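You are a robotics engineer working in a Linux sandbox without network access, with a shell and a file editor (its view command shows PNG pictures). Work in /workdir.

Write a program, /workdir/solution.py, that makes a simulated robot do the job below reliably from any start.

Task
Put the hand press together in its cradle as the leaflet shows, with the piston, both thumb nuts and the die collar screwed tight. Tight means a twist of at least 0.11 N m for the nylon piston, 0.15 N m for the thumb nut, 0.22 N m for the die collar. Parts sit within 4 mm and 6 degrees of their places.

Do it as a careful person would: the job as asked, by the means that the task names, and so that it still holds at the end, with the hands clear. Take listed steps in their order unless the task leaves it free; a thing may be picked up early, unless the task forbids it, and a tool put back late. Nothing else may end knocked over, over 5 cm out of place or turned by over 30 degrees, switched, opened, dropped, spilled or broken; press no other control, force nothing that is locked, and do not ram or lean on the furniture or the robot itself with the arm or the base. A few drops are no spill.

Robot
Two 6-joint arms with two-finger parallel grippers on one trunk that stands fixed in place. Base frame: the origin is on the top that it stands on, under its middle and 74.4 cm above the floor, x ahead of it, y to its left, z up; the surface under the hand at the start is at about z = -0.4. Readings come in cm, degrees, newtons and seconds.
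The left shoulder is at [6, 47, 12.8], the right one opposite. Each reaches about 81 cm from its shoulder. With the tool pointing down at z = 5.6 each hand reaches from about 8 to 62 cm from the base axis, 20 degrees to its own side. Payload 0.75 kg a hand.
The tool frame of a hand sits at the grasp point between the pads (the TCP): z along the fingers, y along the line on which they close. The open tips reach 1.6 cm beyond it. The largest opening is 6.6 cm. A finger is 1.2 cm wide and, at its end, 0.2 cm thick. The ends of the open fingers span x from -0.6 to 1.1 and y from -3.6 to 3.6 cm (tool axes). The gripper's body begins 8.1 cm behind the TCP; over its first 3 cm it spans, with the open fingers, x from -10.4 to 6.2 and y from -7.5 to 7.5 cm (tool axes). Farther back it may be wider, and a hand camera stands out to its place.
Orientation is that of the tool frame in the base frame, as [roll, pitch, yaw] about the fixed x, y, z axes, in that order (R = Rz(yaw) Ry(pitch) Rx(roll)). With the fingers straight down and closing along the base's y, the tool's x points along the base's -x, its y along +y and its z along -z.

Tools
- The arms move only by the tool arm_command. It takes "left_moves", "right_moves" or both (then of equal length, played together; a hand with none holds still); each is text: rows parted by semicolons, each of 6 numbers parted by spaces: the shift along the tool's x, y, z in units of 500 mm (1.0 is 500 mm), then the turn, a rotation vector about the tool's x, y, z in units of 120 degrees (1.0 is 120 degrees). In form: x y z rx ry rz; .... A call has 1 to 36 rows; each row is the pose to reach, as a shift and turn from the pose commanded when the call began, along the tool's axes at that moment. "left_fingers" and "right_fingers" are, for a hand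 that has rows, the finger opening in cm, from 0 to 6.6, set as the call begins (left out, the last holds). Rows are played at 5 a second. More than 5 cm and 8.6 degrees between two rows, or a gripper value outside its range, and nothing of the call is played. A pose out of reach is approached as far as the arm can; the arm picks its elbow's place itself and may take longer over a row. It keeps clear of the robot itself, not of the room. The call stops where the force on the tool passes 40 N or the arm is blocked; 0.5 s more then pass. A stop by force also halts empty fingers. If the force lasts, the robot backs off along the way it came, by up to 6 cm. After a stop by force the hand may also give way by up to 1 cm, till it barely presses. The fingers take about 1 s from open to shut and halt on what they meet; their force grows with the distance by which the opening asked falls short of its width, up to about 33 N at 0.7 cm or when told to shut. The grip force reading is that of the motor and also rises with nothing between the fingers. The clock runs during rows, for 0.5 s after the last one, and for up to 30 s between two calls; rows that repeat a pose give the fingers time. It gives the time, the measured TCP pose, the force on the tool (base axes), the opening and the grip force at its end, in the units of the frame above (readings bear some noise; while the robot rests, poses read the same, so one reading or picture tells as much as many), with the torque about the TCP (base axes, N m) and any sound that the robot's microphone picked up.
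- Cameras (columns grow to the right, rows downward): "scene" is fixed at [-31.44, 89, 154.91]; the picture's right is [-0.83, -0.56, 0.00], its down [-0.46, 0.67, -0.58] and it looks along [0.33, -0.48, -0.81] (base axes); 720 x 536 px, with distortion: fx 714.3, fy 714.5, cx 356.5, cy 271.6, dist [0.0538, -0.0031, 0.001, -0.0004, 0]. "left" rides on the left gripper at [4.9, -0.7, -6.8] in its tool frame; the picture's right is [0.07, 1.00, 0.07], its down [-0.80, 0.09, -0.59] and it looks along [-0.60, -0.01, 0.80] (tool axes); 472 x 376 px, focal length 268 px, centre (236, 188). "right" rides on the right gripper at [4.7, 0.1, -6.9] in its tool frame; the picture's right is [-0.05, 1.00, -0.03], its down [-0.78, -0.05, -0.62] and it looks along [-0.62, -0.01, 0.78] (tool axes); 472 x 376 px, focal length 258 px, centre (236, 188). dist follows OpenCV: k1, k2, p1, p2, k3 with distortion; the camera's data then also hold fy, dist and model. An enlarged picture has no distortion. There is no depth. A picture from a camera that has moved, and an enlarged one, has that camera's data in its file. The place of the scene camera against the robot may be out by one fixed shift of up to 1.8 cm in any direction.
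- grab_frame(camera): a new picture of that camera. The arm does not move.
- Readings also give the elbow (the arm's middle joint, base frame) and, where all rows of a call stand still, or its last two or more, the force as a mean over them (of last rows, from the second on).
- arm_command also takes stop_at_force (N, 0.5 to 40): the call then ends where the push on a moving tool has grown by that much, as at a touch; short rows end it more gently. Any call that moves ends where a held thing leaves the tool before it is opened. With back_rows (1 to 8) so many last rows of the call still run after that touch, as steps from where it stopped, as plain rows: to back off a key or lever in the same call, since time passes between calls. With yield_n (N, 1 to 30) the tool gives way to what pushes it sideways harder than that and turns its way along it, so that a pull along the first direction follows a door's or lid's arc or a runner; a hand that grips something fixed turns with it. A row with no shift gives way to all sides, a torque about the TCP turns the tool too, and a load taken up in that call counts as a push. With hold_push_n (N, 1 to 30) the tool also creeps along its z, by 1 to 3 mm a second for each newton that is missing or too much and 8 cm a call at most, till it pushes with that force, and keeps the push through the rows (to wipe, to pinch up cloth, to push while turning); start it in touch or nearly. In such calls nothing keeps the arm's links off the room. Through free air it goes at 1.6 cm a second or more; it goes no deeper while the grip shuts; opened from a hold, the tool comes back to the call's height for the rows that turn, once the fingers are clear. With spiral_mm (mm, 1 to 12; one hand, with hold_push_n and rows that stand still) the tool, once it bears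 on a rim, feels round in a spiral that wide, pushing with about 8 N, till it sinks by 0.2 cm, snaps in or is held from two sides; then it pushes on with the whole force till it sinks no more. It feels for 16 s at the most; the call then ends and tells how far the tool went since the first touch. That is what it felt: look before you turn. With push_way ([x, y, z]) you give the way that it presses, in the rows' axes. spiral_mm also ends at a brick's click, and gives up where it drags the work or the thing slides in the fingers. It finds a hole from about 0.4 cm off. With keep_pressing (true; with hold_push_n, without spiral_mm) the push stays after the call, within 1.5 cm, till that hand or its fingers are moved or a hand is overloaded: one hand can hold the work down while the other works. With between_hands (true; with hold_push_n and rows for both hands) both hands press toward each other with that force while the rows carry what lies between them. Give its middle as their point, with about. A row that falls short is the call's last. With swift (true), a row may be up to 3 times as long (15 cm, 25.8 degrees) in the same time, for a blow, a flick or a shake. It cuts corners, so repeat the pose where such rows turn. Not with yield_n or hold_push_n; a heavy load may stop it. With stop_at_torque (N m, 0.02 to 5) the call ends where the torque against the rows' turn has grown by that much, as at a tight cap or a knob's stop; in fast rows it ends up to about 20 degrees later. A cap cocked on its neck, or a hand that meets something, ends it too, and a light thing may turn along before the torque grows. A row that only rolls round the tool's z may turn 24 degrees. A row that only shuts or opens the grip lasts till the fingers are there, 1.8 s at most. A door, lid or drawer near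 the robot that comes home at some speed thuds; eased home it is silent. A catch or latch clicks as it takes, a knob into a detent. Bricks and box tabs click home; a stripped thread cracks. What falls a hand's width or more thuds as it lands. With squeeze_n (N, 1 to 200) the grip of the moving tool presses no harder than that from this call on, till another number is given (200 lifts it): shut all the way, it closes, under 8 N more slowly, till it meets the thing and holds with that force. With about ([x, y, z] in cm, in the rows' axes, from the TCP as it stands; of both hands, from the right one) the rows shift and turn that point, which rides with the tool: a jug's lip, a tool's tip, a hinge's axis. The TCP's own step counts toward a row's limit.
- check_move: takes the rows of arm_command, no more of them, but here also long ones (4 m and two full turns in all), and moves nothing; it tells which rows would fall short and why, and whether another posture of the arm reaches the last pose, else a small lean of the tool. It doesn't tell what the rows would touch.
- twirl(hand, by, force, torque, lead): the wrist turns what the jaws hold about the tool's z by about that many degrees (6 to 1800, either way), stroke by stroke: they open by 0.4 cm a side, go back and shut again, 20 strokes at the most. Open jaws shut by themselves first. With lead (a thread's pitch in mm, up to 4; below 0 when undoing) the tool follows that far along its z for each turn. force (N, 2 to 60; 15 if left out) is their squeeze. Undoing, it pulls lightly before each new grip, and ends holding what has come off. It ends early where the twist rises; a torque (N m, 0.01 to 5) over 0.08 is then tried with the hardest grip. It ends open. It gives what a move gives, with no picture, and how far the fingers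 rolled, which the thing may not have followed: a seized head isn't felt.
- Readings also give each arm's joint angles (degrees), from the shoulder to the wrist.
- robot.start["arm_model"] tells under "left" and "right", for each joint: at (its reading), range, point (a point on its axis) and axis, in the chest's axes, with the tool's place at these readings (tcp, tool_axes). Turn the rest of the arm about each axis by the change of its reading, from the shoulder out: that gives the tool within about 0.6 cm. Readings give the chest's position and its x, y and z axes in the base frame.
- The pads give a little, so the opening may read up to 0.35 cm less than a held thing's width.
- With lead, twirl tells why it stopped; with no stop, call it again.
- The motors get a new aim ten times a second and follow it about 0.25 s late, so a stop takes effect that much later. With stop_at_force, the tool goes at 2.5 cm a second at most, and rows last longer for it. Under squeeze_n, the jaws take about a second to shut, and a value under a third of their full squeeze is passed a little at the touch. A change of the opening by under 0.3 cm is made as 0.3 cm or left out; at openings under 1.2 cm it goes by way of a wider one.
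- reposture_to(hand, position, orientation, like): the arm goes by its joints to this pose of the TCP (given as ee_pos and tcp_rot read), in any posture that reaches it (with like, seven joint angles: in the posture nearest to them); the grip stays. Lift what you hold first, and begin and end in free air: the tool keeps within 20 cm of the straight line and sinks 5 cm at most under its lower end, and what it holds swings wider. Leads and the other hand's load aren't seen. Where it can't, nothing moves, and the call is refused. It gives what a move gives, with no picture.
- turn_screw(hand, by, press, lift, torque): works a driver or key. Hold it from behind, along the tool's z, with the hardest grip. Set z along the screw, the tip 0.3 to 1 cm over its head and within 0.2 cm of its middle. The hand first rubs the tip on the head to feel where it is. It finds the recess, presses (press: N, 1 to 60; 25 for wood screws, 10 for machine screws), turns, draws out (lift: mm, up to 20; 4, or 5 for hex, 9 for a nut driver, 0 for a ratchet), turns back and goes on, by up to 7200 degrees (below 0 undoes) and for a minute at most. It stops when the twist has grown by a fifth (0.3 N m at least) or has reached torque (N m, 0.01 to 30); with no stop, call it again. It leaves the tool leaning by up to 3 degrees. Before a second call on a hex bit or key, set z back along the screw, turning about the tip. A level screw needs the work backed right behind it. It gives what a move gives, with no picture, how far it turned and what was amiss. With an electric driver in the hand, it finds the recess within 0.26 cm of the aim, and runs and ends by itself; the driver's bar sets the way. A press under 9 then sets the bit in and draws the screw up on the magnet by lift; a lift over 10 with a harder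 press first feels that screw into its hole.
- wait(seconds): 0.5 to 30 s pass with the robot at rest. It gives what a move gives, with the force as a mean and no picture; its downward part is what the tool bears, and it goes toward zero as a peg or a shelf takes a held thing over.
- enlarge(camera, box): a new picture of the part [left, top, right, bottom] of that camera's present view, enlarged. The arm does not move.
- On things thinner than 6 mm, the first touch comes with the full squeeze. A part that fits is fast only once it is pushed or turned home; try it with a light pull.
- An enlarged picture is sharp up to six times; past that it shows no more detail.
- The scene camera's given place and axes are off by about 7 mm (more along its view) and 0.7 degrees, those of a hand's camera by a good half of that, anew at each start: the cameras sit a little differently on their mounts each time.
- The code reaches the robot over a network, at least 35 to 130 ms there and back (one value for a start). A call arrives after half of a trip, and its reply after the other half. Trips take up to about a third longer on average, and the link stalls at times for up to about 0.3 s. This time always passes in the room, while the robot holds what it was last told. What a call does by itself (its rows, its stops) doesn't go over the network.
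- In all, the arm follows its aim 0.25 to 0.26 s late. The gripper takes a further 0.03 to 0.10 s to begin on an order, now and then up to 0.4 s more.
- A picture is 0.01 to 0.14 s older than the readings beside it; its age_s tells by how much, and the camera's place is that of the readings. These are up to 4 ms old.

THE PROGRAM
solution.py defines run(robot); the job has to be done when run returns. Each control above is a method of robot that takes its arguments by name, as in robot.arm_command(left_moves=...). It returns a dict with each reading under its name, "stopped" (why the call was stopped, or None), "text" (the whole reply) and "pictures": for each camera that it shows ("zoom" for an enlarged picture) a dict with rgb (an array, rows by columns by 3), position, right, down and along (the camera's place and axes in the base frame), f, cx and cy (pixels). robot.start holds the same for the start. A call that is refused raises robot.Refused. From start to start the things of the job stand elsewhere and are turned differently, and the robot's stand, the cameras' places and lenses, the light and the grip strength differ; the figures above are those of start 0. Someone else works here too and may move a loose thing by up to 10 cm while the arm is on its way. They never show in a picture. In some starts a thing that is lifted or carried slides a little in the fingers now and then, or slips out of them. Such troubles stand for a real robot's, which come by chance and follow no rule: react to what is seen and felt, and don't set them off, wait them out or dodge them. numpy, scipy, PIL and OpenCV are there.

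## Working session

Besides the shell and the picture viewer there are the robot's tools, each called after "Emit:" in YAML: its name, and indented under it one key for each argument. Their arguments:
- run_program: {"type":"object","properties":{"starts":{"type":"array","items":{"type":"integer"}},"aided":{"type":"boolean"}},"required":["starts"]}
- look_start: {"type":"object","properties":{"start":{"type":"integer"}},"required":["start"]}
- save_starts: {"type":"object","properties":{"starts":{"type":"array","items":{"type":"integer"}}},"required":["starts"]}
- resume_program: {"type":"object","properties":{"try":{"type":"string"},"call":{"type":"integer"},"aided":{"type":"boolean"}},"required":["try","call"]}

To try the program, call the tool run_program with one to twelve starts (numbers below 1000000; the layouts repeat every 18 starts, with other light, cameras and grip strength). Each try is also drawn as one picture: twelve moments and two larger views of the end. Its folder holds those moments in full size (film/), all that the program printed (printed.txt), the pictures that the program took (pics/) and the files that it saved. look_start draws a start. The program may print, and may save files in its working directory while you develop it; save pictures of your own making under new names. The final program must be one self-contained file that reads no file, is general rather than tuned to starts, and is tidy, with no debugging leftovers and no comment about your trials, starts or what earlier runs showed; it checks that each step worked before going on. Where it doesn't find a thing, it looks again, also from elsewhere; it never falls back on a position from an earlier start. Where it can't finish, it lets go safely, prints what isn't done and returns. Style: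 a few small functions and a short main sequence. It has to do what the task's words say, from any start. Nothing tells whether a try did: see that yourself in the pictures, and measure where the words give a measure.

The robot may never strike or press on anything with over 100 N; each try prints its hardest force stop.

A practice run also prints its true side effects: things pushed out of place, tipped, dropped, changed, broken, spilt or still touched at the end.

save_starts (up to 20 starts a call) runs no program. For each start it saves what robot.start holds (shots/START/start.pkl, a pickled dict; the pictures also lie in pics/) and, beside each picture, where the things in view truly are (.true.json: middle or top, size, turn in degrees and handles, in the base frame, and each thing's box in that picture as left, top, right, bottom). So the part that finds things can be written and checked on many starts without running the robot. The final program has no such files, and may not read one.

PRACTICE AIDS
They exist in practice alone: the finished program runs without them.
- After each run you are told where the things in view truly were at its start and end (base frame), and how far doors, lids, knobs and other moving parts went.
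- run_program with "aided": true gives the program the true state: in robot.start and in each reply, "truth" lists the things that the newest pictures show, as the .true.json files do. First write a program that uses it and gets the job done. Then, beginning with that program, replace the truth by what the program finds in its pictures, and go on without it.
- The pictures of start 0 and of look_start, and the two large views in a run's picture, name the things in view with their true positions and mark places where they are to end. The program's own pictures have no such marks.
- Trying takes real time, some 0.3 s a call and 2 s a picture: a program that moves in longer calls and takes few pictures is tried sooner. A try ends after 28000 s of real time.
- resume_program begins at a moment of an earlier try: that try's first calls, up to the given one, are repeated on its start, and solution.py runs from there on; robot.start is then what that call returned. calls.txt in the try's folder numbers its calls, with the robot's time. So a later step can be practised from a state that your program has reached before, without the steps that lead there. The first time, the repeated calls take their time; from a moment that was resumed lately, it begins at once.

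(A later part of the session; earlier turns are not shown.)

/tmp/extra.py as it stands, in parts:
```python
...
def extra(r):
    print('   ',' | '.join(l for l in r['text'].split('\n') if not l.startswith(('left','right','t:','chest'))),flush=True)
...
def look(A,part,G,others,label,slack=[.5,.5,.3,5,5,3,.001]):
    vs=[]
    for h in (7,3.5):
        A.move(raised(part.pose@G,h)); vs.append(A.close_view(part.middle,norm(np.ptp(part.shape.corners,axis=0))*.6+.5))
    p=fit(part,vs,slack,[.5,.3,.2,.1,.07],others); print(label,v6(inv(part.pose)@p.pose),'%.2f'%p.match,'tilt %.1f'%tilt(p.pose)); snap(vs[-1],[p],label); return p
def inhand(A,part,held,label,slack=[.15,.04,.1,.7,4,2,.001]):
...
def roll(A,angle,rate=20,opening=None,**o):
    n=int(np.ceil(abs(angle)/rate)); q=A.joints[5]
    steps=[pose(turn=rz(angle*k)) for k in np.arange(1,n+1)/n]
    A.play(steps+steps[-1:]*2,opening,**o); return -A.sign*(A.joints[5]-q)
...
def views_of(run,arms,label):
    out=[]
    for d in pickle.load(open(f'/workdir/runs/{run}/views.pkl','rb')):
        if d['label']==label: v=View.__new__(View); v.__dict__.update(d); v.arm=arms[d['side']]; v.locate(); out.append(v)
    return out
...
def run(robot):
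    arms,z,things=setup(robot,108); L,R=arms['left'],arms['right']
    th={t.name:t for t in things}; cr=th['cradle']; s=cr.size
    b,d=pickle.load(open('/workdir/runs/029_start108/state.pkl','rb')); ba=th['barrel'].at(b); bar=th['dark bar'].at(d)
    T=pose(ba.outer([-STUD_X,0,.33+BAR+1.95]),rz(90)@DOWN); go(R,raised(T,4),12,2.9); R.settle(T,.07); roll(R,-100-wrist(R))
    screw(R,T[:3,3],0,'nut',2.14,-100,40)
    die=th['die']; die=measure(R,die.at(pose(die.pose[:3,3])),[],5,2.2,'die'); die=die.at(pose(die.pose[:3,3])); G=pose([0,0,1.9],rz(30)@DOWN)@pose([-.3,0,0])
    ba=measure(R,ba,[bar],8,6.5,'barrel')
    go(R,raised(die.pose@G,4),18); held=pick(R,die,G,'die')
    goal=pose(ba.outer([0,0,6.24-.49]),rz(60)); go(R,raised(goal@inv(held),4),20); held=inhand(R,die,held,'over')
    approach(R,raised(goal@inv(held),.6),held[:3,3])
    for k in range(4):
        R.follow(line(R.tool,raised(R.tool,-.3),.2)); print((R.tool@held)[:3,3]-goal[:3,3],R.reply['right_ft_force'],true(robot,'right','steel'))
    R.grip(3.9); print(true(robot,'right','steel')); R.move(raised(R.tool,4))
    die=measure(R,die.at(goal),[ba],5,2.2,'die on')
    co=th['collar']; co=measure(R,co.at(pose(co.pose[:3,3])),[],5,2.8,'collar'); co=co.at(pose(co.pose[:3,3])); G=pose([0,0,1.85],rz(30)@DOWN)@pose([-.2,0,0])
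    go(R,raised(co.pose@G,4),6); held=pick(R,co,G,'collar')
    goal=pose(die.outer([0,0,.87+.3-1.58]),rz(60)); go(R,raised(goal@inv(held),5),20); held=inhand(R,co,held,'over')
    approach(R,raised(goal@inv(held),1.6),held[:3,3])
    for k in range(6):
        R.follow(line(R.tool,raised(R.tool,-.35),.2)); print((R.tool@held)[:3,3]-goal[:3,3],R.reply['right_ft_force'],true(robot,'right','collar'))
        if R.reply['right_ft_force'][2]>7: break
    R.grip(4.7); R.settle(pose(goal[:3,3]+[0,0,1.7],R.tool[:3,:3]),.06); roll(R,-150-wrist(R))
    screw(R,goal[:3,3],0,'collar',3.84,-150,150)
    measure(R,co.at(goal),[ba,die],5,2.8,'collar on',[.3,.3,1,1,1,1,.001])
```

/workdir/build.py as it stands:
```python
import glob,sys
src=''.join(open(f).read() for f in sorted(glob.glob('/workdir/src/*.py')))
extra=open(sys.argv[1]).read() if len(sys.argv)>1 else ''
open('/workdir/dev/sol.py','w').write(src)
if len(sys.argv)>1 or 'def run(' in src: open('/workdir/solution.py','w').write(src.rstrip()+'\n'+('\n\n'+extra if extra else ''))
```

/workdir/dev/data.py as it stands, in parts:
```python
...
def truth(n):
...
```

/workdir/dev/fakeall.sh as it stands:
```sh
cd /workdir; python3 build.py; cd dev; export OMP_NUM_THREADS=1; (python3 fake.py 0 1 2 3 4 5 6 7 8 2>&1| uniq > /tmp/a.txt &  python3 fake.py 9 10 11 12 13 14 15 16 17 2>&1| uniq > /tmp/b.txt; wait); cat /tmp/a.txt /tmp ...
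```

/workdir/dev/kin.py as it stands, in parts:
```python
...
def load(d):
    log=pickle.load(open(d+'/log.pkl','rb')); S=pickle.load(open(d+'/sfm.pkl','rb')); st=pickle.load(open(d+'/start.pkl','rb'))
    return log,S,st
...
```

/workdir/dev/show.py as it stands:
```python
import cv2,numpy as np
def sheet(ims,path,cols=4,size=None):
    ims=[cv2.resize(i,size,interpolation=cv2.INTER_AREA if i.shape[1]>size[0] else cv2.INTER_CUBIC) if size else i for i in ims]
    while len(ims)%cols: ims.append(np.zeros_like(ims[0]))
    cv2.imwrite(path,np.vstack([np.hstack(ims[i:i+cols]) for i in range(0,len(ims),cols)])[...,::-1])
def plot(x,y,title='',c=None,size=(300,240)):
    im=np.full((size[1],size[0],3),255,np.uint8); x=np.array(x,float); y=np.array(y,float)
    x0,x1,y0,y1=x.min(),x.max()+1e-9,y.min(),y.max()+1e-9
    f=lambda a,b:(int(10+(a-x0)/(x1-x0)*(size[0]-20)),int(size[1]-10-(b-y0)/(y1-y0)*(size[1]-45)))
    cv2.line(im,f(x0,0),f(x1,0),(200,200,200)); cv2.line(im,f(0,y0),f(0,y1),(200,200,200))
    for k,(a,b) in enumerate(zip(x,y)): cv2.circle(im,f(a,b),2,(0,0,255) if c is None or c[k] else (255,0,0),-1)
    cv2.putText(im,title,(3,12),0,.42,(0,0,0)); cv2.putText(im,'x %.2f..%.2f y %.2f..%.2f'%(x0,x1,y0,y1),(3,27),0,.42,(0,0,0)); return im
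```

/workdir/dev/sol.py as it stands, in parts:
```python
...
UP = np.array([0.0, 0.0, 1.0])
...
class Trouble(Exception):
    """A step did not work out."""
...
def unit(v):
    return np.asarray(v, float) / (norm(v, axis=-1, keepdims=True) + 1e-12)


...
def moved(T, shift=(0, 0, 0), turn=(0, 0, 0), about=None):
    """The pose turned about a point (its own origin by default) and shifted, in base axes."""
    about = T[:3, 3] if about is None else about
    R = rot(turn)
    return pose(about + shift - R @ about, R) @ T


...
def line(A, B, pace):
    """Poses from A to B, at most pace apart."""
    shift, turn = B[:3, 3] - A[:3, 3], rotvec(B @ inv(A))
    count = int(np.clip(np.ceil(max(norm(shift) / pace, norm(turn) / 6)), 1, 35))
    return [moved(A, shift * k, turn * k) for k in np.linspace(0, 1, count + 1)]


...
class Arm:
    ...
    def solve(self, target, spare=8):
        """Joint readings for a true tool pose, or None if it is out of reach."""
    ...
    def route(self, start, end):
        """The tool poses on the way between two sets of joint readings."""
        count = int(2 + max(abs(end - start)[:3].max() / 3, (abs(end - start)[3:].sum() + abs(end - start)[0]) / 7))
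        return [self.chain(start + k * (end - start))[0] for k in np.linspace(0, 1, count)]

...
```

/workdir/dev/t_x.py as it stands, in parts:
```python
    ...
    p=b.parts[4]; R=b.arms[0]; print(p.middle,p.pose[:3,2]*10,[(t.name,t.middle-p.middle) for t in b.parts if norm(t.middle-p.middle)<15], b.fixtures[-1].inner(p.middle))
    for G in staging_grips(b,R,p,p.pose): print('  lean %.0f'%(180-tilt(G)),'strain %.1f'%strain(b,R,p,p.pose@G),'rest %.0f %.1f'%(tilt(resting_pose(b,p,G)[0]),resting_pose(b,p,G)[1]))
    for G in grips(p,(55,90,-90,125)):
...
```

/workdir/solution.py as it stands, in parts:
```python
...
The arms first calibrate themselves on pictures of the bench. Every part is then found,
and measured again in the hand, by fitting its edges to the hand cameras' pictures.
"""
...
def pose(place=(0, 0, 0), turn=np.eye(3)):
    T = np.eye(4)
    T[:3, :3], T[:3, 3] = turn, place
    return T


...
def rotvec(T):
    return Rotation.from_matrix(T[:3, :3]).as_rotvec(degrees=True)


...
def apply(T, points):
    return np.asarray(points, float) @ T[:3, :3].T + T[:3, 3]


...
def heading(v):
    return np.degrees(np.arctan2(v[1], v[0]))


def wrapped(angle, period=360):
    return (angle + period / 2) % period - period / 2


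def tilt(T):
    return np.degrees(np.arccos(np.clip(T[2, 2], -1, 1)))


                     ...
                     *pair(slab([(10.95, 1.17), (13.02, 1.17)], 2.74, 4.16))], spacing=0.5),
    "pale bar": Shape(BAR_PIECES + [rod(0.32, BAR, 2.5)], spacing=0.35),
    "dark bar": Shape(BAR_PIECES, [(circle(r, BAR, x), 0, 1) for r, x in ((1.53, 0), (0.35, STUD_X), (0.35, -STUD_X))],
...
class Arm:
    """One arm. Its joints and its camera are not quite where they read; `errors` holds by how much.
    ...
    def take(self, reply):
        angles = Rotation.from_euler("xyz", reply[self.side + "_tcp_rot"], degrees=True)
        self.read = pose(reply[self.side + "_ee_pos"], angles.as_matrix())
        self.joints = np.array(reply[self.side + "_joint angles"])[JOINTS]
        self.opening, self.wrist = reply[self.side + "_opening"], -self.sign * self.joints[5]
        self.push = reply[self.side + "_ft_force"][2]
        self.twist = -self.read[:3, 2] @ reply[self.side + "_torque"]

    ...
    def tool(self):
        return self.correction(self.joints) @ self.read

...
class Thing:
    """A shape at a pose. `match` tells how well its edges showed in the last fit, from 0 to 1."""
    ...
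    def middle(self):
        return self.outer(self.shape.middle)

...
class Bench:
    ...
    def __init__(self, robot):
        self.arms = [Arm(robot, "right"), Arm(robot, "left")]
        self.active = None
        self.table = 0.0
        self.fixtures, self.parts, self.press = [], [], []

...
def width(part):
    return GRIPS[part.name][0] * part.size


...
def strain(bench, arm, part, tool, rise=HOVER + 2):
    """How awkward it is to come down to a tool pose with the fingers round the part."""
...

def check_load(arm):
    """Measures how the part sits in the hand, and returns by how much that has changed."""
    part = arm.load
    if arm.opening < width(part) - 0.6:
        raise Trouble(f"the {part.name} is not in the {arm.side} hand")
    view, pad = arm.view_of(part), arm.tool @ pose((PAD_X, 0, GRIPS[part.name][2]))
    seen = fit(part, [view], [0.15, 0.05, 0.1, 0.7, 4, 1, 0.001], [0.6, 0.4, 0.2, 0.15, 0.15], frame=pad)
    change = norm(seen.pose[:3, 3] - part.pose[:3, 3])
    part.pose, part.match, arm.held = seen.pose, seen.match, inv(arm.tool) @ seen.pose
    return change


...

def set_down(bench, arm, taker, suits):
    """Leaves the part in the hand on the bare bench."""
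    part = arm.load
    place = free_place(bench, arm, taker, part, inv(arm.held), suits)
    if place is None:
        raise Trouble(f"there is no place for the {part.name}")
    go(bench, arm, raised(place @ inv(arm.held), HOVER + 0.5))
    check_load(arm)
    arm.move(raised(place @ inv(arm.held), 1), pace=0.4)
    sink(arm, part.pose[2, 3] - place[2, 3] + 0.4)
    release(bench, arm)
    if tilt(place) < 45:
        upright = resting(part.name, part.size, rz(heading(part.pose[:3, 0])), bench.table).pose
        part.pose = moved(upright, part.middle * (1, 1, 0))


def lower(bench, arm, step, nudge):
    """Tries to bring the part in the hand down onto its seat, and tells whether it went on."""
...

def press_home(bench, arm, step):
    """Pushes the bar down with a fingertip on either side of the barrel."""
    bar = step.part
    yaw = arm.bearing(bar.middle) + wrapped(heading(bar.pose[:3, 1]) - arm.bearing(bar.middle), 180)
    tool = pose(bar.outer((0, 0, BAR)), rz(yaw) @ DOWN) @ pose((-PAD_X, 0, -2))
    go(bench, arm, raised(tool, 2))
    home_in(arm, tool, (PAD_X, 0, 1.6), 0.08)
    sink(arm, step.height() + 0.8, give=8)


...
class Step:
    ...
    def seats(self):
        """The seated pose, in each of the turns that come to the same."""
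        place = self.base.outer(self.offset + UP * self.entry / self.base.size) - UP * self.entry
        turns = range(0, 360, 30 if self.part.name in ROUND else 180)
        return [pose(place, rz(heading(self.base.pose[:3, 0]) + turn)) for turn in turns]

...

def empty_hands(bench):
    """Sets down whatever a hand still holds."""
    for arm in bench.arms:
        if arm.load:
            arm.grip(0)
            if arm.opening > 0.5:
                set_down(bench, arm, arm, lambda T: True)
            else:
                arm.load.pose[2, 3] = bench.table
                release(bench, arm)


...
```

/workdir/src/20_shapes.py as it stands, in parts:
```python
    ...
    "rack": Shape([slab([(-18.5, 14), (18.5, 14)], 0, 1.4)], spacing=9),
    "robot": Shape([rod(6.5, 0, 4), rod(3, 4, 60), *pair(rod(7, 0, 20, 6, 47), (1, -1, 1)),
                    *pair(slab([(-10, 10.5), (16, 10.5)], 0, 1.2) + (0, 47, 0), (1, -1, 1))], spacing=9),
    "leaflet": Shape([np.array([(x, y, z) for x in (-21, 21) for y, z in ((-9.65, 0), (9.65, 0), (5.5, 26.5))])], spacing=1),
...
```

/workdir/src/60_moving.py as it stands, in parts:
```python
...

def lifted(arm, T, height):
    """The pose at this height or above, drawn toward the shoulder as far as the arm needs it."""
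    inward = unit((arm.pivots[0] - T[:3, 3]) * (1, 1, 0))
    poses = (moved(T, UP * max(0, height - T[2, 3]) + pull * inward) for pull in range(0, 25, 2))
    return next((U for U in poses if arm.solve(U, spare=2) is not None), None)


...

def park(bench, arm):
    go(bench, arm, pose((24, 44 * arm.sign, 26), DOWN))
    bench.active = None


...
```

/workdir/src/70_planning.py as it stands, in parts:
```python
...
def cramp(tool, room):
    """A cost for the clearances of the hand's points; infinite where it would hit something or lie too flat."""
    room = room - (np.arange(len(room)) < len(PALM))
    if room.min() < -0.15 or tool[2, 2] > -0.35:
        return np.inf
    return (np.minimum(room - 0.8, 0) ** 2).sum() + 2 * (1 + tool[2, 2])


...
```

```bash
cd /workdir && python3 - <<'E'
p='src/60_moving.py'; s=open(p).read()
a=s.index("def lifted("); b=s.index("def park(")
s=s[:a]+'''def lifted(arm, T, height, aside):
    """The pose at this height or above, drawn toward the middle of the arm's range till it is in reach."""
    inward = unit(np.r_[(28, 25 * arm.sign) - T[:2, 3], 0])
    poses = (moved(T, UP * max(0, height - T[2, 3]) + pull * inward) for pull in range(aside, 25, 2))
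    return next((U for U in poses if arm.solve(U, spare=4) is not None), None)


def crossing(bench, arm, target):
    """The two ends of the lowest clear way from above the tool to above the target."""
    need, ways = min(2.5, bench.room(arm, arm.tool, target) - 0.3), []
    for aside, height in itertools.product((0, 6, 12), (0, 9, 13, 17, 21, 25, 30)):
        A, B = (lifted(arm, T, height, aside) for T in (arm.tool, target))
        if A is not None and B is not None:
            across = arm.route(*(arm.solve(T, spare=0) + arm.errors[:6] for T in (A, B)))
            ways.append((bench.room(arm, *line(arm.tool, A, 2), *across, *line(B, target, 2)), A, B))
            if ways[-1][0] >= need:
                return A, B
    room, A, B = max(ways, key=lambda way: way[0], default=(-9, None, None))
    if room < need - 1:
        raise Trouble(f"the {arm.side} arm has no clear way")
    return A, B


'''+s[b:]
open(p,'w').write(s)
E
bash dev/fakeall.sh
```

```text
L0 t1096 c533 cpu10 L:pale R:pist/45 >(15,-27) R:pist R:barr L:dark R:nut R:nut R:die R:coll OK
L1 t1367 c642 cpu20 L:pale R:pist/90 >(45,-30)t90 R:pist/65 >(12,-9) L:pist R:barr >(15,3) L:barr L:dark R:nut >(15,-0) L:nut R:nut R:die/20 >(15,-0) L:die R:coll >(15,-0) L:coll OK
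L2 t1161 c573 cpu11 L:pale >(15,-12) R:pale s4.5 R:pist/55 >(24,-42) R:pist R:barr L:dark >(15,-12) R:dark s4.4 R:nut R:nut R:die R:coll OK
L3 t1149 c549 cpu11 L:pale [room 0.7 [23.9 36.6  5.3]->[12.2  6.   5.6]] >(18,0) [room 0.9 [12.2  6.   5.2]->[24. 44. 26.]] R:pale s4.5 R:pist/65 >(21,-24) R:pist R:barr L:dark >(15,0) R:dark s4.3 R:nut R:nut R:die R:coll OK
L4 t1129 c566 cpu11 L:pale >(15,-9) R:pale s4.6 R:pist/65 >(24,-39) R:pist R:barr L:dark >(15,-9) R:dark s4.6 R:nut R:nut R:die R:coll OK
L5 t1332 c609 cpu20 L:pale R:pist/65 [room 0.8 [ 45.4 -32.9   7.8]->[15.1 -6.4  7.4]] >(15,-6) L:pist R:barr >(15,-0) L:barr L:dark R:nut R:nut >(15,-0) L:nut R:die/20 >(15,-0) L:die R:coll/20 >(15,-0) L:coll OK
L6 t1158 c574 cpu11 L:pale >(15,-9) R:pale s4.5 R:pist/55 >(24,-42) R:pist R:barr L:dark >(15,-9) R:dark s4.5 R:nut R:nut R:die R:coll OK
L7 t1118 c535 cpu10 L:pale R:pist/65 >(18,-27) R:pist R:barr L:dark R:nut R:nut R:die R:coll OK
L8 t1280 c590 cpu16 L:pale R:pist/55 >(12,-3) L:pist R:barr >(15,-0) L:barr L:dark R:nut/20 >(15,-0) L:nut R:nut R:die/45 >(15,-0) L:die R:coll/20 >(15,-0) L:coll s3.2 OK
L9 t1197 c565 cpu15 L:pale R:pist/90 >(45,-42)t90 R:pist/65 >(45,-42) R:pist R:barr >(12,-6) L:barr L:dark R:nut [room 0.9 [ 17.3 -22.3   4.3]->[11.9 -2.7  4.1]] >(12,-3) [room 0.9 [11.9 -2.7  4.7]->[ 24. -44.  26.]] L:nut R:nut R:die R:coll OK
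L10 t1413 c677 cpu19 L:pale R:pist/65 >(15,-0) L:pist R:barr >(15,-0) L:barr L:dark R:nut/20 >(15,-0) L:nut R:nut/20 >(15,-0) L:nut R:die/20 >(15,-0) L:die R:coll/20 >(15,-0) L:coll OK
L11 t1105 c519 cpu10 L:pale R:pist/55 >(18,-27) R:pist R:barr L:dark R:nut R:nut R:die R:coll OK
L12 t1316 c607 cpu19 L:pale R:pist/125 >(18,-27)t90 R:pist/65 s4.0 >(18,-27) R:pist R:barr >(15,-0) L:barr L:dark R:nut >(15,-0) L:nut R:nut R:die/20 >(15,-0) L:die R:coll/20 >(15,-0) L:coll OK
L13 t941 c416 cpu22 L:pale R:pist/45 s5.6 >(18,-0) L:pist R:barr >(15,-0) L:barr L:dark R:nut >(15,-0) L:nut 
    !! nut: there is no way to take hold of the nut 
    !! Stopped, as the nut could not be fitted. Not fitted: collar, nut, die.
L14 t1160 c561 cpu12 L:pale >(12,-18) R:pale s4.4 R:pist/55 >(42,-27) R:pist R:barr L:dark >(12,-18) R:dark s4.4 R:nut R:nut R:die R:coll OK
L15 t1117 c516 cpu10 L:pale R:pist/45 >(15,-27) R:pist R:barr L:dark R:nut R:nut R:die R:coll OK
L16 t1276 c577 cpu23 L:pale R:pist/65 >(12,-3) L:pist R:barr >(15,-0) L:barr L:dark R:nut >(15,-0) L:nut R:nut R:die/20 >(15,-0) L:die 
    !! collar: there is no way to take hold of the collar 
    !! Stopped, as the collar could not be fitted. Not fitted: collar.
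L17 t1367 c627 cpu22 L:pale R:pist/45 >(33,-9) R:pist >(12,3) L:pist R:barr >(12,6) L:barr L:dark R:nut >(12,-0) L:nut R:nut R:die/20 >(12,3) L:die R:coll/20 >(15,6) L:coll OK
```

```bash
cd /workdir && sed -i 's/rod(6.5, 0, 4), rod(3, 4, 60), \*pair(rod(7, 0, 20, 6, 47)/rod(5.5, 0, 3), rod(3, 3, 60), *pair(rod(5.5, 0, 20, 6, 47)/; s/slab(\[(-10, 10.5), (16, 10.5)\], 0, 1.2)/slab([(-9, 9), (14.5, 9)], -1, -0.3)/' src/20_shapes.py && sed -i 's/.sum() + 2 \* (1 + tool\[2, 2\])/.sum() + 2 * (1 + tool[2, 2]) + (180 - tilt(tool)) \/ 30/' src/70_planning.py && grep -n '"robot"' -A1 src/20_shapes.py; cd dev; python3 -c "
from data import *
for n in (13,16,17,9):
    print(n,[(t['kind'],t['centre'],t['tilt']) for t in truth(n) if t['kind'] and t['centre'][0]<20])
"; ls ../shots/13/pics
```

```text
101:    "robot": Shape([rod(5.5, 0, 3), rod(3, 3, 60), *pair(rod(5.5, 0, 20, 6, 47), (1, -1, 1)),
102-                    *pair(slab([(-9, 9), (14.5, 9)], -1, -0.3) + (0, 47, 0), (1, -1, 1))], spacing=9),
13 [('die', [19.2, -28.2, 0.7], 0), ('nut', [18.0, -36.9, 0.7], 0)]
16 [('piston', [19.9, -30.1, 1.7], 96), ('nut', [19.6, -16.8, 1.1], 0), ('collar', [16.7, -38.3, 0.4], 0)]
17 [('die', [17.3, -31.4, 0.8], 0), ('nut', [13.3, -13.4, 0.0], 0)]
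9 [('nut', [17.3, -22.5, 0.0], 0)]
000_left.json
000_left.png
000_left.true.json
000_right.json
000_right.png
000_right.true.json
000_scene.json
000_scene.png
000_scene.true.json
```

```bash
cd /workdir && python3 -c "
import cv2,numpy as np
ims=[cv2.resize(cv2.imread(f'shots/{n}/pics/000_scene.png')[100:380,340:660],None,fx=2,fy=2,interpolation=cv2.INTER_CUBIC) for n in (13,16)]
cv2.imwrite('/tmp/a.png',np.hstack(ims))"
```

```text
(no output)
```

View /tmp/a.png

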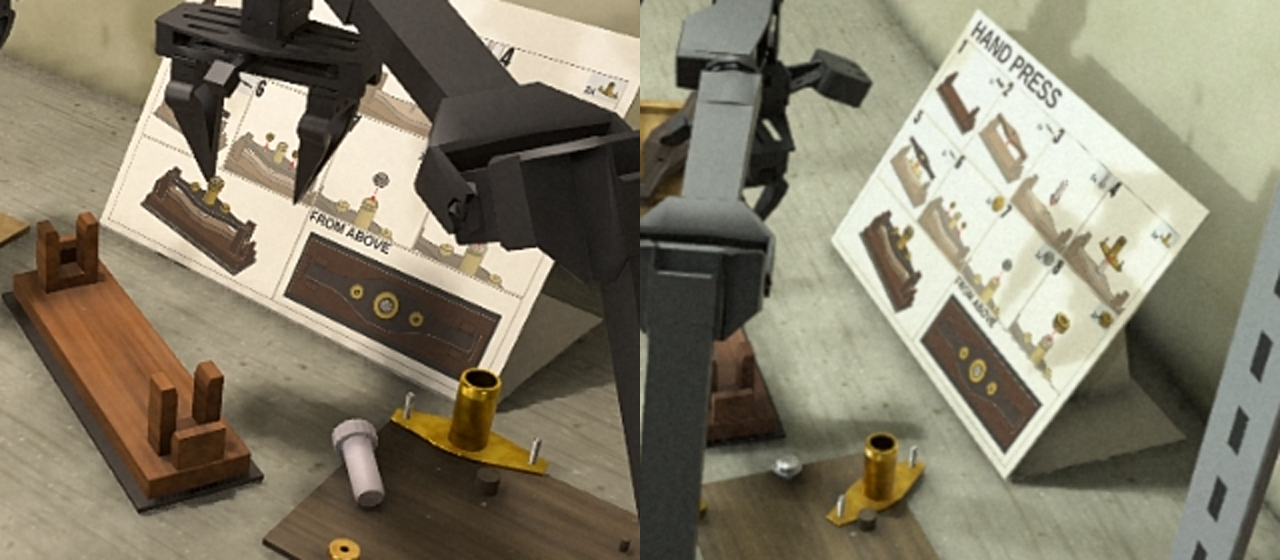

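```bash
cd /workdir && bash dev/fakeall.sh | sed 's/\[room[^]]*\][^]]*\]\]//g' | cut -c1-200; cat > dev/trace.py <<'E'
# ---- development tracing (appended to the build; not part of the final program)
import pickle as _pk, time as _time, os as _os, types as _types, traceback as _tb
np.set_printoptions(precision=2,suppress=True,linewidth=220)
_S=_types.SimpleNamespace(n=0,t=0,k=0,bench=None,truth=[],t0=_time.time(),robot=None)
def _v6(T): return np.r_[T[:3,3],rotvec(T)]
def _say(*a): print('%4d %5.0f'%(_S.n,_S.t),*a,flush=True)
class _Proxy:
    def __init__(s,r,start=None): s._r=r; s.start=start or r.start; s.Refused=r.Refused
    def __getattr__(s,name):
        def call(**k):
            r=getattr(s._r,name)(**k); _S.n+=1; _S.t=r.get('t',_S.t)
            if r.get('truth'): _S.truth=r['truth']
            x=[l for l in r['text'].split('\n') if any(w in l.lower() for w in('sound','heard','short','reach','thud','crack','click'))]
            if x and name!='enlarge': _say('      TEXT',' | '.join(x)[:200])
            return r
        return call
_WORD={'pale bar':'pale','dark bar':'dark','barrel':'barrel','die':'steel','piston':'piston','nut':'nut','collar':'collar','cradle':'cradle'}
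def _true(th):
    ts=[t for t in _S.truth if _WORD.get(th.name,'?') in t['name']]
    if not ts: return ''
    t=min(ts,key=lambda t:norm(th.middle-t['centre'])); return 'true d%s tilt %s yaw %s'%(np.round(th.middle-t['centre'],1),t['tilt'],t['yaw'])
def _pack(v):
    return dict(side=v.arm.side,jpg=cv2.imencode('.jpg',v.rgb,[cv2.IMWRITE_JPEG_QUALITY,96,cv2.IMWRITE_JPEG_SAMPLING_FACTOR,cv2.IMWRITE_JPEG_SAMPLING_FACTOR_444])[1],**{k:getattr(v,k) for k in('joints','opening','read','lens')})
def _state():
    b=_S.bench; f=lambda L:[(t.name,t.pose.copy(),t.size,t.match) for t in L]
    return dict(n=_S.n,t=_S.t,errors=[a.errors for a in b.arms],table=b.table,fixtures=f(b.fixtures),parts=f(b.parts),press=[b.parts.index(p) for p in b.press],
                active=b.active and b.arms.index(b.active),loads=[(a.load and b.parts.index(a.load),a.held) for a in b.arms],truth=_S.truth)
_LOG=[0,0]
def _dump(kind,**d):
    blob=_pk.dumps(dict(kind=kind,**d)); _LOG[1]+=len(blob)
    if _LOG[1]>30e6: _LOG[:]=_LOG[0]+1,len(blob)
    open('log%d.pkl'%_LOG[0],'ab').write(blob)
def _wrap(name):
    def deco(f):
        old=globals()[name]; globals()[name]=lambda *a,**k:f(old,*a,**k)
    return deco
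_view_of=Arm.view_of
def _vo(arm,th): _S.view=_view_of(arm,th); return _S.view
Arm.view_of=_vo
@_wrap('scan')
def _(old,b,*a):
    _S.bench=b; v=old(b,*a); _dump('scan',views=[_pack(x) for x in v],state=_state()); _say('scan',len(v)); return v
@_wrap('survey')
def _(old,b):
    _S.bench=b
    if _RESUME:
        st=_RESUME; _S.n=st['n']; b.table=st['table']; b.fixtures,b.parts=([Thing(*a) for a in st[k]] for k in('fixtures','parts')); b.press=[b.parts[k] for k in st['press']]
        b.active=None if st['active'] is None else b.arms[st['active']]
        for a,e,(l,h) in zip(b.arms,st['errors'],st['loads']): a.errors=e; a.take(_S.now); a.load=None if l is None else b.parts[l]; a.held=h
        return
    old(b); _say('survey table %.2f size %.3f real %.0f'%(b.table,b.parts[0].size,_time.time()-_S.t0),' | '.join('%s %.2f (%.0f,%.0f) t%.0f'%(t.name[:4],t.match,*t.middle[:2],tilt(t.pose)) for t in b.parts+b.fixtures[2:]))
@_wrap('measured')
def _(old,b,th,views):
    st=_state(); r=old(b,th,views); _dump('measured',views=[_pack(x) for x in views],state=st,index=b.parts.index(th),result=(r.pose,r.match))
    _say('   see',b.active.side[0],th.name,len(views),'m%.2f'%r.match,'at',r.middle,'moved',r.middle-th.middle,'tilt %.1f'%tilt(r.pose),_true(r)); return r
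@_wrap('check_load')
def _(old,*a):
    arm=a[-1]; st=_state(); h=arm.held; r=old(*a); _dump('load',views=[_pack(_S.view)],state=st,index=_S.bench.parts.index(arm.load),result=(arm.load.pose,arm.load.match))
    _say('   hand',arm.load.name,'m%.2f'%arm.load.match,'open %.2f'%(arm.opening-width(arm.load)),'shift',apply(arm.held,arm.load.shape.middle)-apply(h,arm.load.shape.middle),'turn',np.round(rotvec(arm.held@inv(h)),1),_true(arm.load)); return r
@_wrap('home_in')
def _(old,arm,T,tip,*a):
    n=_S.n; r=old(arm,T,tip,*a); _say('   home',_S.n-n-2,apply(arm.tool,tip)-apply(T,tip),np.round(rotvec(arm.tool@inv(T)),1),'elbow %.0f'%arm.joints[2]); return r
@_wrap('sink')
def _(old,arm,d,*a,**k):
    T=arm.tool; r=old(arm,d,*a,**k); _say('   sink %.2f'%d,arm.tool[:3,3]-T[:3,3],'push %.0f'%arm.push); return r
@_wrap('pick')
def _(old,b,arm,part,G):
    _say(' pick',arm.side,part.name,'lean %.0f'%(180-tilt(G)),'strain %.1f'%strain(b,arm,part,part.pose@G)); return old(b,arm,part,G)
@_wrap('set_down')
def _(old,b,arm,*a):
    p=arm.load; old(b,arm,*a); _say(' set down',p.name,p.middle)
@_wrap('lower')
def _(old,b,arm,step,*a):
    r=old(b,arm,step,*a); _say(' lower',step.part.name,r,'height %.2f'%step.height()); return r
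@_wrap('tighten')
def _(old,arm,need):
    tw=[]; roll=arm.roll
    def r(*a,**k): roll(*a,**k); tw.append(arm.twist)
    arm.roll=r
    try: res=old(arm,need)
    finally: del arm.roll
    _say(' tighten',res,np.array(tw)); return res
@_wrap('finish')
def _(old,b,step):
    r=old(b,step); T=inv(step.seats()[0])@step.part.pose; _say(' finish',step.part.name,r,T[:3,3],'tilt %.1f yaw %.1f'%(tilt(T),wrapped(heading(T[:3,0]),180))); return r
for _n in('screw','press_home'):
    @_wrap(_n)
    def _(old,b,arm,step):
        T=inv(step.seats()[0])@step.part.pose; _say(' begun',step.part.name,T[:3,3],'tilt %.1f yaw %.1f'%(tilt(T),wrapped(heading(T[:3,0]),180))); return old(b,arm,step)
@_wrap('empty_hands')
def _(old,b):
    _dump('state',state=_state()); _say('attempt'); return old(b)
@_wrap('seek')
def _(old,b,th,**k):
    old(b,th,**k); _say(' seek',th.name,th.middle,'tilt %.0f'%tilt(th.pose))
@_wrap('install')
def _(old,b,step,*a):
    if step.part in b.press: return
    if _S.k>=_STEPS: raise Trouble('dev stop')
    _S.k+=1; _say('=====',step.part.name,'real %.0f'%(_time.time()-_S.t0)); return old(b,step,*a)
def _events(folder):
    import glob
    for f in sorted(glob.glob(folder+'/log*.pkl')):
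        with open(f,'rb') as h:
            while h.peek(1): yield _pk.load(h)
_run=run; _RESUME=None; _STEPS=99; _FROM=None
def run(robot):
    global _RESUME
    start=None
    if _FROM:
        ev=[e for e in _events('/workdir/runs/'+_FROM[0]) if e['kind'] in('start','state')]; start=ev[0]['start']; _RESUME=[e['state'] for e in ev[1:] if e['state']['n']==_FROM[1]][0]
        _S.now=robot.wait(seconds=.5); _RESUME['n']+=1
    p=_Proxy(robot,start); _dump('start',start=p.start)
    try: _run(p)
    except Exception: _tb.print_exc()
    _say('end real %.0f cpu %.0f'%(_time.time()-_S.t0,_time.process_time()))
E
cat > mk.sh <<'E'
#!/bin/bash
# ./mk.sh ['python lines']  -> solution.py = src + dev/trace.py + lines   (e.g. "_STEPS=2; _FROM=('031_start126',412)")
cd /workdir; (cat dev/trace.py; echo "$1") > /tmp/extra.py; python3 build.py /tmp/extra.py
E
./mk.sh
```

```text
L0 t1096 c533 cpu10 L:pale R:pist/45 s3.9 >(15,-27) R:pist R:barr L:dark R:nut R:nut R:die R:coll OK
L1 t1324 c634 cpu19 L:pale R:pist/45 s5.1 >(12,-9) L:pist R:barr  >(12,-3)  L:barr L:dark R:nut  >(12,-3)  L:nut R:nut R:die  >(12,-3)  L:die R:coll  >(12,-3)  L:coll OK
L2 t1150 c567 cpu11 L:pale >(15,-12) R:pale s4.5 R:pist/55 >(24,-42) R:pist R:barr L:dark >(15,-12) R:dark s4.4 R:nut R:nut R:die R:coll OK
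L3 t1148 c549 cpu12 L:pale  >(18,0)  R:pale s4.5 R:pist/65 >(21,-24) R:pist R:barr L:dark >(15,0) R:dark s4.3 R:nut R:nut R:die R:coll OK
L4 t1126 c564 cpu12 L:pale >(15,-9) R:pale s4.6 R:pist/65 >(24,-39) R:pist R:barr L:dark >(15,-9) R:dark s4.6 R:nut R:nut R:die R:coll OK
L5 t1330 c613 cpu20 L:pale R:pist/65 s3.1  >(15,-3) L:pist R:barr >(15,-0) L:barr L:dark R:nut R:nut >(15,-0) L:nut R:die >(15,-0) L:die R:coll >(15,-0) L:coll OK
L6 t1149 c568 cpu13 L:pale >(15,-9) R:pale s4.5 R:pist/55 s3.8 >(24,-42) R:pist R:barr L:dark >(15,-9) R:dark s4.5 R:nut R:nut R:die R:coll OK
L7 t1120 c536 cpu10 L:pale R:pist/65 s3.1 >(21,-30) R:pist R:barr L:dark R:nut R:nut R:die R:coll OK
L8 t1277 c594 cpu17 L:pale R:pist/55 >(12,-3) L:pist R:barr >(12,-3) L:barr L:dark R:nut  >(12,-3)  L:nut R:nut R:die/45 >(15,-0) L:die R:coll  >(12,-3)  L:coll OK
L9 t1209 c569 cpu15 L:pale R:pist/90 >(45,-42)t90 R:pist/65 s3.7 >(45,-42) R:pist R:barr  >(12,-3)  L:barr L:dark R:nut R:nut  >(12,-3)  L:nut R:die R:coll OK
L10 t1392 c670 cpu18 L:pale R:pist/65 s3.2 >(15,-0) L:pist R:barr >(15,-0) L:barr L:dark R:nut >(15,-0) L:nut R:nut/20 >(15,-0) L:nut R:die >(15,-0) L:die R:coll >(15,-0) L:coll OK
L11 t1106 c519 cpu10 L:pale R:pist/55 >(18,-30) R:pist R:barr L:dark R:nut R:nut R:die R:coll OK
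L12 t1310 c601 cpu19 L:pale R:pist/90 >(18,-30)t90 R:pist/65 s4.2 >(18,-30) R:pist R:barr >(15,-0) L:barr L:dark R:nut R:nut >(15,-0) L:nut R:die >(15,-0) L:die R:coll >(15,-0) L:coll OK
L13 t1260 c589 cpu18 L:pale R:pist/45 s7.3 >(18,-0) L:pist R:barr >(15,-0) L:barr L:dark R:nut >(15,-0) L:nut R:nut R:die >(15,-0) L:die R:coll >(15,-0) L:coll OK
L14 t1159 c561 cpu13 L:pale >(12,-18) R:pale s4.4 R:pist/55 >(42,-27) R:pist R:barr L:dark >(12,-18) R:dark s4.4 R:nut R:nut R:die R:coll OK
L15 t1105 c510 cpu10 L:pale R:pist/45 s4.1 >(15,-27) R:pist R:barr L:dark R:nut R:nut R:die R:coll OK
L16 t1270 c595 cpu18 L:pale R:pist/65 >(12,-3) L:pist R:barr >(15,-0) L:barr L:dark R:nut >(15,-0) L:nut R:nut R:die >(15,-0) L:die R:coll/20 s4.0 >(15,-0) L:coll OK
L17 t1315 c598 cpu19 L:pale R:pist/45 s3.4 >(21,18) L:pist R:barr >(12,6) L:barr L:dark R:nut >(12,3) L:nut R:nut R:die >(12,-0) L:die R:coll >(12,-0) L:coll OK
```

Emit:
run_program:
  starts: [126,130,136]
  aided: true

```text
start 126: the program ran to its end; ended at 684 s after 527 calls; force stops 0; side effects: none; picture: runs/031_start126/film.png
truly, at the start (base frame, cm): pale press bar middle [28.2, 40.1, 3.0], turned 90.0 degrees; brass barrel middle [44.0, -22.4, 3.2], turned -86.0 degrees; dark press bar middle [37.1, 38.8, 2.3], turned -90.0 degrees; steel die middle [24.0, -32.3, 1.1], turned -36.0 degrees; nylon piston middle [38.6, -38.0, 1.7], turned 60.0 degrees; thumb nut middle [32.4, -30.2, 1.1], turned 130.0 degrees; thumb nut middle [26.9, -25.8, 1.1], turned -135.0 degrees; die collar middle [29.4, -43.7, 1.2], turned -104.0 degrees; press cradle middle [28.6, -1.7, 4.1], turned -90.0 degrees; hand press leaflet middle [62.0, -9.3, 12.9], turned -95.0 degrees; brass parts board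 middle [34.1, -33.4, 0.7], turned -80.0 degrees; ribbed bar board middle [32.0, 39.4, 0.7], turned -97.0 degrees
truly, at the end (base frame, cm): pale press bar middle [28.6, -1.8, 5.0], turned 90.0 degrees; brass barrel middle [44.0, -22.4, 3.2], turned -86.0 degrees; dark press bar middle [37.1, 38.8, 2.3], turned -90.0 degrees; steel die middle [24.0, -32.3, 1.1], turned -36.0 degrees; nylon piston middle [28.6, -1.8, 8.3], turned -38.0 degrees; thumb nut middle [32.4, -30.2, 1.1], turned 130.0 degrees; thumb nut middle [26.9, -25.8, 1.1], turned -135.0 degrees; die collar middle [29.4, -43.7, 1.2], turned -104.0 degrees; ribbed bar board middle [32.0, 39.4, 0.7], turned -97.0 degrees; brass parts board middle [34.1, -33.4, 0.7], turned -80.0 degrees
 14 yaw -86.0
barrel: there is no way to take hold of the barrel
 482   611 attempt
 486   618    see r barrel 2 m0.66 at [ 43.91 -22.5    3.3 ] moved [ 0.01  0.   -0.  ] tilt 13.6 true d[-0.1 -0.1  0.1] tilt 14 yaw -86.0
barrel: there is no way to take hold of the barrel
 486   618 attempt
 490   624    see r barrel 2 m0.68 at [ 43.88 -22.52   3.32] moved [-0.03 -0.02  0.02] tilt 13.5 true d[-0.1 -0.1  0.1] tilt 14 yaw -86.0
barrel: there is no way to take hold of the barrel
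 490   624 attempt
 494   630    see r barrel 2 m0.68 at [ 43.93 -22.5    3.25] moved [ 0.05  0.02 -0.07] tilt 13.6 true d[-0.1 -0.1  0. ] tilt 14 yaw -86.0
barrel: there is no way to take hold of the barrel
 494   630 attempt
 498   636    see r barrel 2 m0.69 at [ 43.9  -22.49   3.3 ] moved [-0.03  0.01  0.06] tilt 13.5 true d[-0.1 -0.1  0.1] tilt 14 yaw -86.0
barrel: there is no way to take hold of the barrel
 498   636 attempt
 502   643    see r barrel 2 m0.69 at [ 43.92 -22.51   3.28] moved [ 0.02 -0.01 -0.02] tilt 13.6 true d[-0.1 -0.1  0.1] tilt 14 yaw -86.0
barrel: there is no way to take hold of the barrel
 502   643 attempt
 506   649    see r barrel 2 m0.67 at [ 43.93 -22.48   3.25] moved [ 0.01  0.02 -0.02] tilt 13.6 true d[-0.1 -0.1  0.1] tilt 14 yaw -86.0
barrel: there is no way to take hold of the barrel
 506   649 attempt
 510   656    see r barrel 2 m0.69 at [ 43.91 -22.5    3.3 ] moved [-0.02 -0.02  0.05] tilt 13.6 true d[-0.1 -0.1  0.1] tilt 14 yaw -86.0
barrel: there is no way to take hold of the barrel
 510   656 attempt
 514   662    see r barrel 2 m0.68 at [ 43.91 -22.51   3.29] moved [ 0.   -0.01 -0.  ] tilt 13.6 true d[-0.1 -0.1  0.1] tilt 14 yaw -86.0
barrel: there is no way to take hold of the barrel
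 514   662 attempt
 518   668    see r barrel 2 m0.68 at [ 43.92 -22.5    3.29] moved [ 0.01  0.01 -0.  ] tilt 13.6 true d[-0.1 -0.1  0.1] tilt 14 yaw -86.0
barrel: there is no way to take hold of the barrel
 518   668 attempt
 522   674    see r barrel 2 m0.69 at [ 43.93 -22.49   3.27] moved [ 0.01  0.   -0.02] tilt 13.6 true d[-0.1 -0.1  0.1] tilt 14 yaw -86.0
barrel: there is no way to take hold of the barrel
 522   674 attempt
 526   681    see r barrel 2 m0.69 at [ 43.92 -22.5    3.27] moved [-0.01 -0.    0.01] tilt 13.6 true d[-0.1 -0.1  0.1] tilt 14 yaw -86.0
barrel: there is no way to take hold of the barrel
Stopped, as the barrel could not be fitted. Not fitted: dark bar, barrel, collar, nut, nut, die.
 526   681 attempt
 527   684 end real 644 cpu 57

start 130: the program ran to its end; ended at 2224 s after 1900 calls; force stops 0; side effects: none; picture: runs/031_start130/film.png
truly, at the start (base frame, cm): pale press bar middle [22.8, 17.0, 3.2], turned 103.0 degrees; brass barrel middle [43.5, -46.8, 3.8], turned -25.0 degrees; dark press bar middle [33.6, 19.2, 2.6], turned 107.0 degrees; steel die middle [50.2, -51.9, 1.5], turned 25.0 degrees; nylon piston middle [34.8, -55.8, 2.1], turned 0.0 degrees; thumb nut middle [42.7, -36.8, 0.7], turned -74.0 degrees; thumb nut middle [40.2, -56.0, 1.5], turned -118.0 degrees; die collar middle [55.6, -56.7, 1.5], turned -145.0 degrees; press cradle middle [30.8, -20.8, 4.4], turned -75.0 degrees; brass parts board middle [42.7, -55.4, 1.1], turned -45.0 degrees; hand press leaflet middle [61.3, -11.6, 13.2], turned -78.0 degrees; ribbed bar board middle [27.7, 18.1, 1.0], turned -77.0 degrees
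truly, at the end (base frame, cm): pale press bar middle [30.8, -20.9, 5.3], turned -75.0 degrees; brass barrel middle [30.8, -21.0, 9.7], turned -75.0 degrees; dark press bar middle [30.8, -21.0, 13.1], turned 104.0 degrees; steel die middle [50.2, -51.9, 1.5], turned 25.0 degrees; thumb nut middle [42.7, -36.8, 0.7], turned -74.0 degrees; thumb nut middle [40.2, -56.0, 1.5], turned -118.0 degrees; die collar middle [55.6, -56.7, 1.5], turned -145.0 degrees; brass parts board middle [42.7, -55.4, 1.1], turned -45.0 degrees; press cradle middle [30.8, -20.8, 4.4], turned -75.0 degrees; ribbed bar board middle [27.7, 18.1, 1.0], turned -77.0 degrees
0.00 at [ 30.97 -20.85   9.71] moved [0. 0. 0.] tilt 0.4 true d[0.2 0.1 0. ] tilt 0 yaw -75.0
1065  1298 scan 7
1065  1298  seek barrel [ 30.97 -20.86   9.7 ] tilt 1
dark bar: the barrel was not where it was expected
1065  1298 attempt
1071  1306    see r barrel 3 m0.00 at [ 30.97 -20.86   9.7 ] moved [0. 0. 0.] tilt 0.7 true d[0.2 0.1 0. ] tilt 0 yaw -75.0
1230  1474 scan 30
1230  1474  seek barrel [ 30.98 -20.84   9.69] tilt 1
dark bar: the barrel was not where it was expected
1230  1474 attempt
1238  1494    see r barrel 3 m0.00 at [ 30.98 -20.84   9.69] moved [0. 0. 0.] tilt 0.5 true d[ 0.2  0.2 -0. ] tilt 0 yaw -75.0
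1273  1527 scan 7
1273  1527  seek barrel [ 30.96 -20.86   9.7 ] tilt 1
dark bar: the barrel was not where it was expected
1273  1527 attempt
1279  1536    see r barrel 3 m0.00 at [ 30.96 -20.86   9.7 ] moved [0. 0. 0.] tilt 0.6 true d[0.2 0.1 0. ] tilt 0 yaw -75.0
1438  1702 scan 30
1438  1702  seek barrel [ 30.98 -20.84   9.71] tilt 0
dark bar: the barrel was not where it was expected
1438  1702 attempt
1446  1723    see r barrel 3 m0.00 at [ 30.98 -20.84   9.71] moved [0. 0. 0.] tilt 0.5 true d[0.2 0.2 0. ] tilt 0 yaw -75.0
1481  1756 scan 7
1481  1756  seek barrel [ 30.96 -20.86   9.7 ] tilt 1
dark bar: the barrel was not where it was expected
1481  1756 attempt
1487  1764    see r barrel 3 m0.00 at [ 30.96 -20.86   9.7 ] moved [0. 0. 0.] tilt 0.7 true d[0.2 0.1 0. ] tilt 0 yaw -75.0
1647  1933 scan 30
1647  1933  seek barrel [ 30.99 -20.84   9.7 ] tilt 0
dark bar: the barrel was not where it was expected
1647  1933 attempt
1655  1953    see r barrel 3 m0.00 at [ 30.99 -20.84   9.7 ] moved [0. 0. 0.] tilt 0.4 true d[ 0.2  0.2 -0. ] tilt 0 yaw -75.0
1690  1986 scan 7
1690  1986  seek barrel [ 30.96 -20.86   9.71] tilt 1
dark bar: the barrel was not where it was expected
1690  1986 attempt
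1696  1994    see r barrel 3 m0.00 at [ 30.96 -20.86   9.71] moved [0. 0. 0.] tilt 0.6 true d[0.2 0.1 0. ] tilt 0 yaw -75.0
1855  2162 scan 30
1855  2162  seek barrel [ 30.99 -20.86   9.7 ] tilt 0
dark bar: the barrel was not where it was expected
1855  2162 attempt
1863  2182    see r barrel 3 m0.00 at [ 30.99 -20.86   9.7 ] moved [0. 0. 0.] tilt 0.4 true d[ 0.2  0.1 -0. ] tilt 0 yaw -75.0
1898  2216 scan 7
1898  2216  seek barrel [ 30.96 -20.85   9.71] tilt 1
dark bar: the barrel was not where it was expected
Stopped, as the dark bar could not be fitted. Not fitted: dark bar, collar, nut, nut, die.
1898  2216 attempt
1900  2224 end real 2000 cpu 82

start 136: the program ran to its end; ended at 1859 s after 1545 calls; force stops 0; side effects: none; picture: runs/031_start136/film.png
truly, at the start (base frame, cm): pale press bar middle [26.2, 51.2, 2.8], turned 92.0 degrees; brass barrel middle [41.5, -8.7, 3.3], turned 88.0 degrees; dark press bar middle [37.6, 51.2, 2.2], turned 95.0 degrees; steel die middle [40.7, -20.9, 0.9], turned 177.0 degrees; nylon piston middle [49.3, -28.4, 1.2], turned -41.0 degrees; thumb nut middle [27.4, -31.7, 0.2], turned -124.0 degrees; thumb nut middle [50.6, -20.8, 0.4], turned 92.0 degrees; die collar middle [42.5, -28.5, 1.0], turned -128.0 degrees; brass parts board middle [39.1, -19.6, 0.6], turned -89.0 degrees; press cradle middle [29.4, 11.4, 3.9], turned -87.0 degrees; ribbed bar board middle [32.6, 51.4, 0.5], turned -89.0 degrees; hand press leaflet middle [62.6, 8.9, 12.7], turned -81.0 degrees
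truly, at the end (base frame, cm): pale press bar middle [29.4, 11.4, 4.8], turned -87.0 degrees; brass barrel middle [41.5, -8.7, 3.3], turned 88.0 degrees; dark press bar middle [37.6, 51.2, 2.2], turned 95.0 degrees; steel die middle [40.7, -20.9, 0.9], turned 177.0 degrees; nylon piston middle [49.3, -28.4, 1.2], turned -41.0 degrees; thumb nut middle [27.4, -31.7, 0.2], turned -124.0 degrees; thumb nut middle [50.6, -20.8, 0.4], turned 92.0 degrees; die collar middle [42.5, -28.5, 1.0], turned -128.0 degrees; ribbed bar board middle [32.6, 51.4, 0.5], turned -89.0 degrees; brass parts board middle [39.1, -19.6, 0.6], turned -89.0 degrees; press cradle middle [29.4, 11.4, 3.9], turned -87.0 degrees
41.0
 696   771 scan 30
 696   771  seek piston [ 3.15 35.75  2.18] tilt 97
piston: the piston was not where it was expected
 696   771 attempt
 703   809    see l piston 2 m0.18 at [ 3.05 36.2   2.59] moved [-0.1   0.44  0.41] tilt 97.1 true d[-46.2  64.6   1.4] tilt 104 yaw -41.0
 740   850 scan 7
 740   850  seek piston [ 3.15 35.81  2.1 ] tilt 100
piston: the piston was not where it was expected
 740   850 attempt
 748   874    see l piston 2 m0.14 at [ 3.11 36.35  2.16] moved [-0.05  0.54  0.06] tilt 96.8 true d[-46.2  64.8   1. ] tilt 104 yaw -41.0
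 908  1039 scan 30
 908  1039  seek piston [ 2.76 36.27  1.45] tilt 99
piston: the piston was not where it was expected
 908  1039 attempt
 915  1075    see l piston 2 m0.11 at [ 2.61 36.75  1.33] moved [-0.15  0.48 -0.12] tilt 100.5 true d[-46.7  65.1   0.1] tilt 104 yaw -41.0
 953  1118 scan 7
 953  1118  seek piston [ 2.13 34.57  3.38] tilt 95
piston: the piston was not where it was expected
 953  1118 attempt
 959  1134    see l piston 2 m0.09 at [ 2.56 34.14  3.35] moved [ 0.43 -0.43 -0.04] tilt 86.6 true d[-46.7  62.5   2.1] tilt 104 yaw -41.0
1119  1299 scan 30
1119  1299  seek piston [ 3.11 35.67  2.21] tilt 100
piston: the piston was not where it was expected
1119  1299 attempt
1126  1337    see l piston 2 m0.17 at [ 2.9 36.2  2.6] moved [-0.22  0.53  0.39] tilt 102.1 true d[-46.4  64.6   1.4] tilt 104 yaw -41.0
1163  1378 scan 7
1163  1378  seek piston [ 3.21 35.71  2.23] tilt 97
piston: the piston was not where it was expected
1163  1378 attempt
1170  1401    see l piston 2 m0.18 at [ 3.13 36.25  2.42] moved [-0.07  0.55  0.19] tilt 95.1 true d[-46.2  64.7   1.2] tilt 104 yaw -41.0
1330  1565 scan 30
1330  1565  seek piston [ 2.77 35.7   2.26] tilt 96
piston: the piston was not where it was expected
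1330  1565 attempt
1337  1604    see l piston 2 m0.18 at [ 2.99 36.25  2.44] moved [0.22 0.56 0.18] tilt 97.8 true d[-46.3  64.7   1.2] tilt 104 yaw -41.0
1375  1646 scan 7
1375  1646  seek piston [ 2.16 34.56  3.35] tilt 94
piston: the piston was not where it was expected
1375  1646 attempt
1382  1669    see l piston 2 m0.11 at [ 2.56 34.18  3.24] moved [ 0.4  -0.39 -0.11] tilt 85.5 true d[-46.7  62.6   2. ] tilt 104 yaw -41.0
1543  1834 scan 30
1543  1834  seek piston [ 3.21 35.72  2.24] tilt 96
piston: the piston was not where it was expected
Stopped, as the piston could not be fitted. Not fitted: dark bar, barrel, piston, collar, nut, nut, die.
1543  1834 attempt
1545  1859 end real 1605 cpu 196
```

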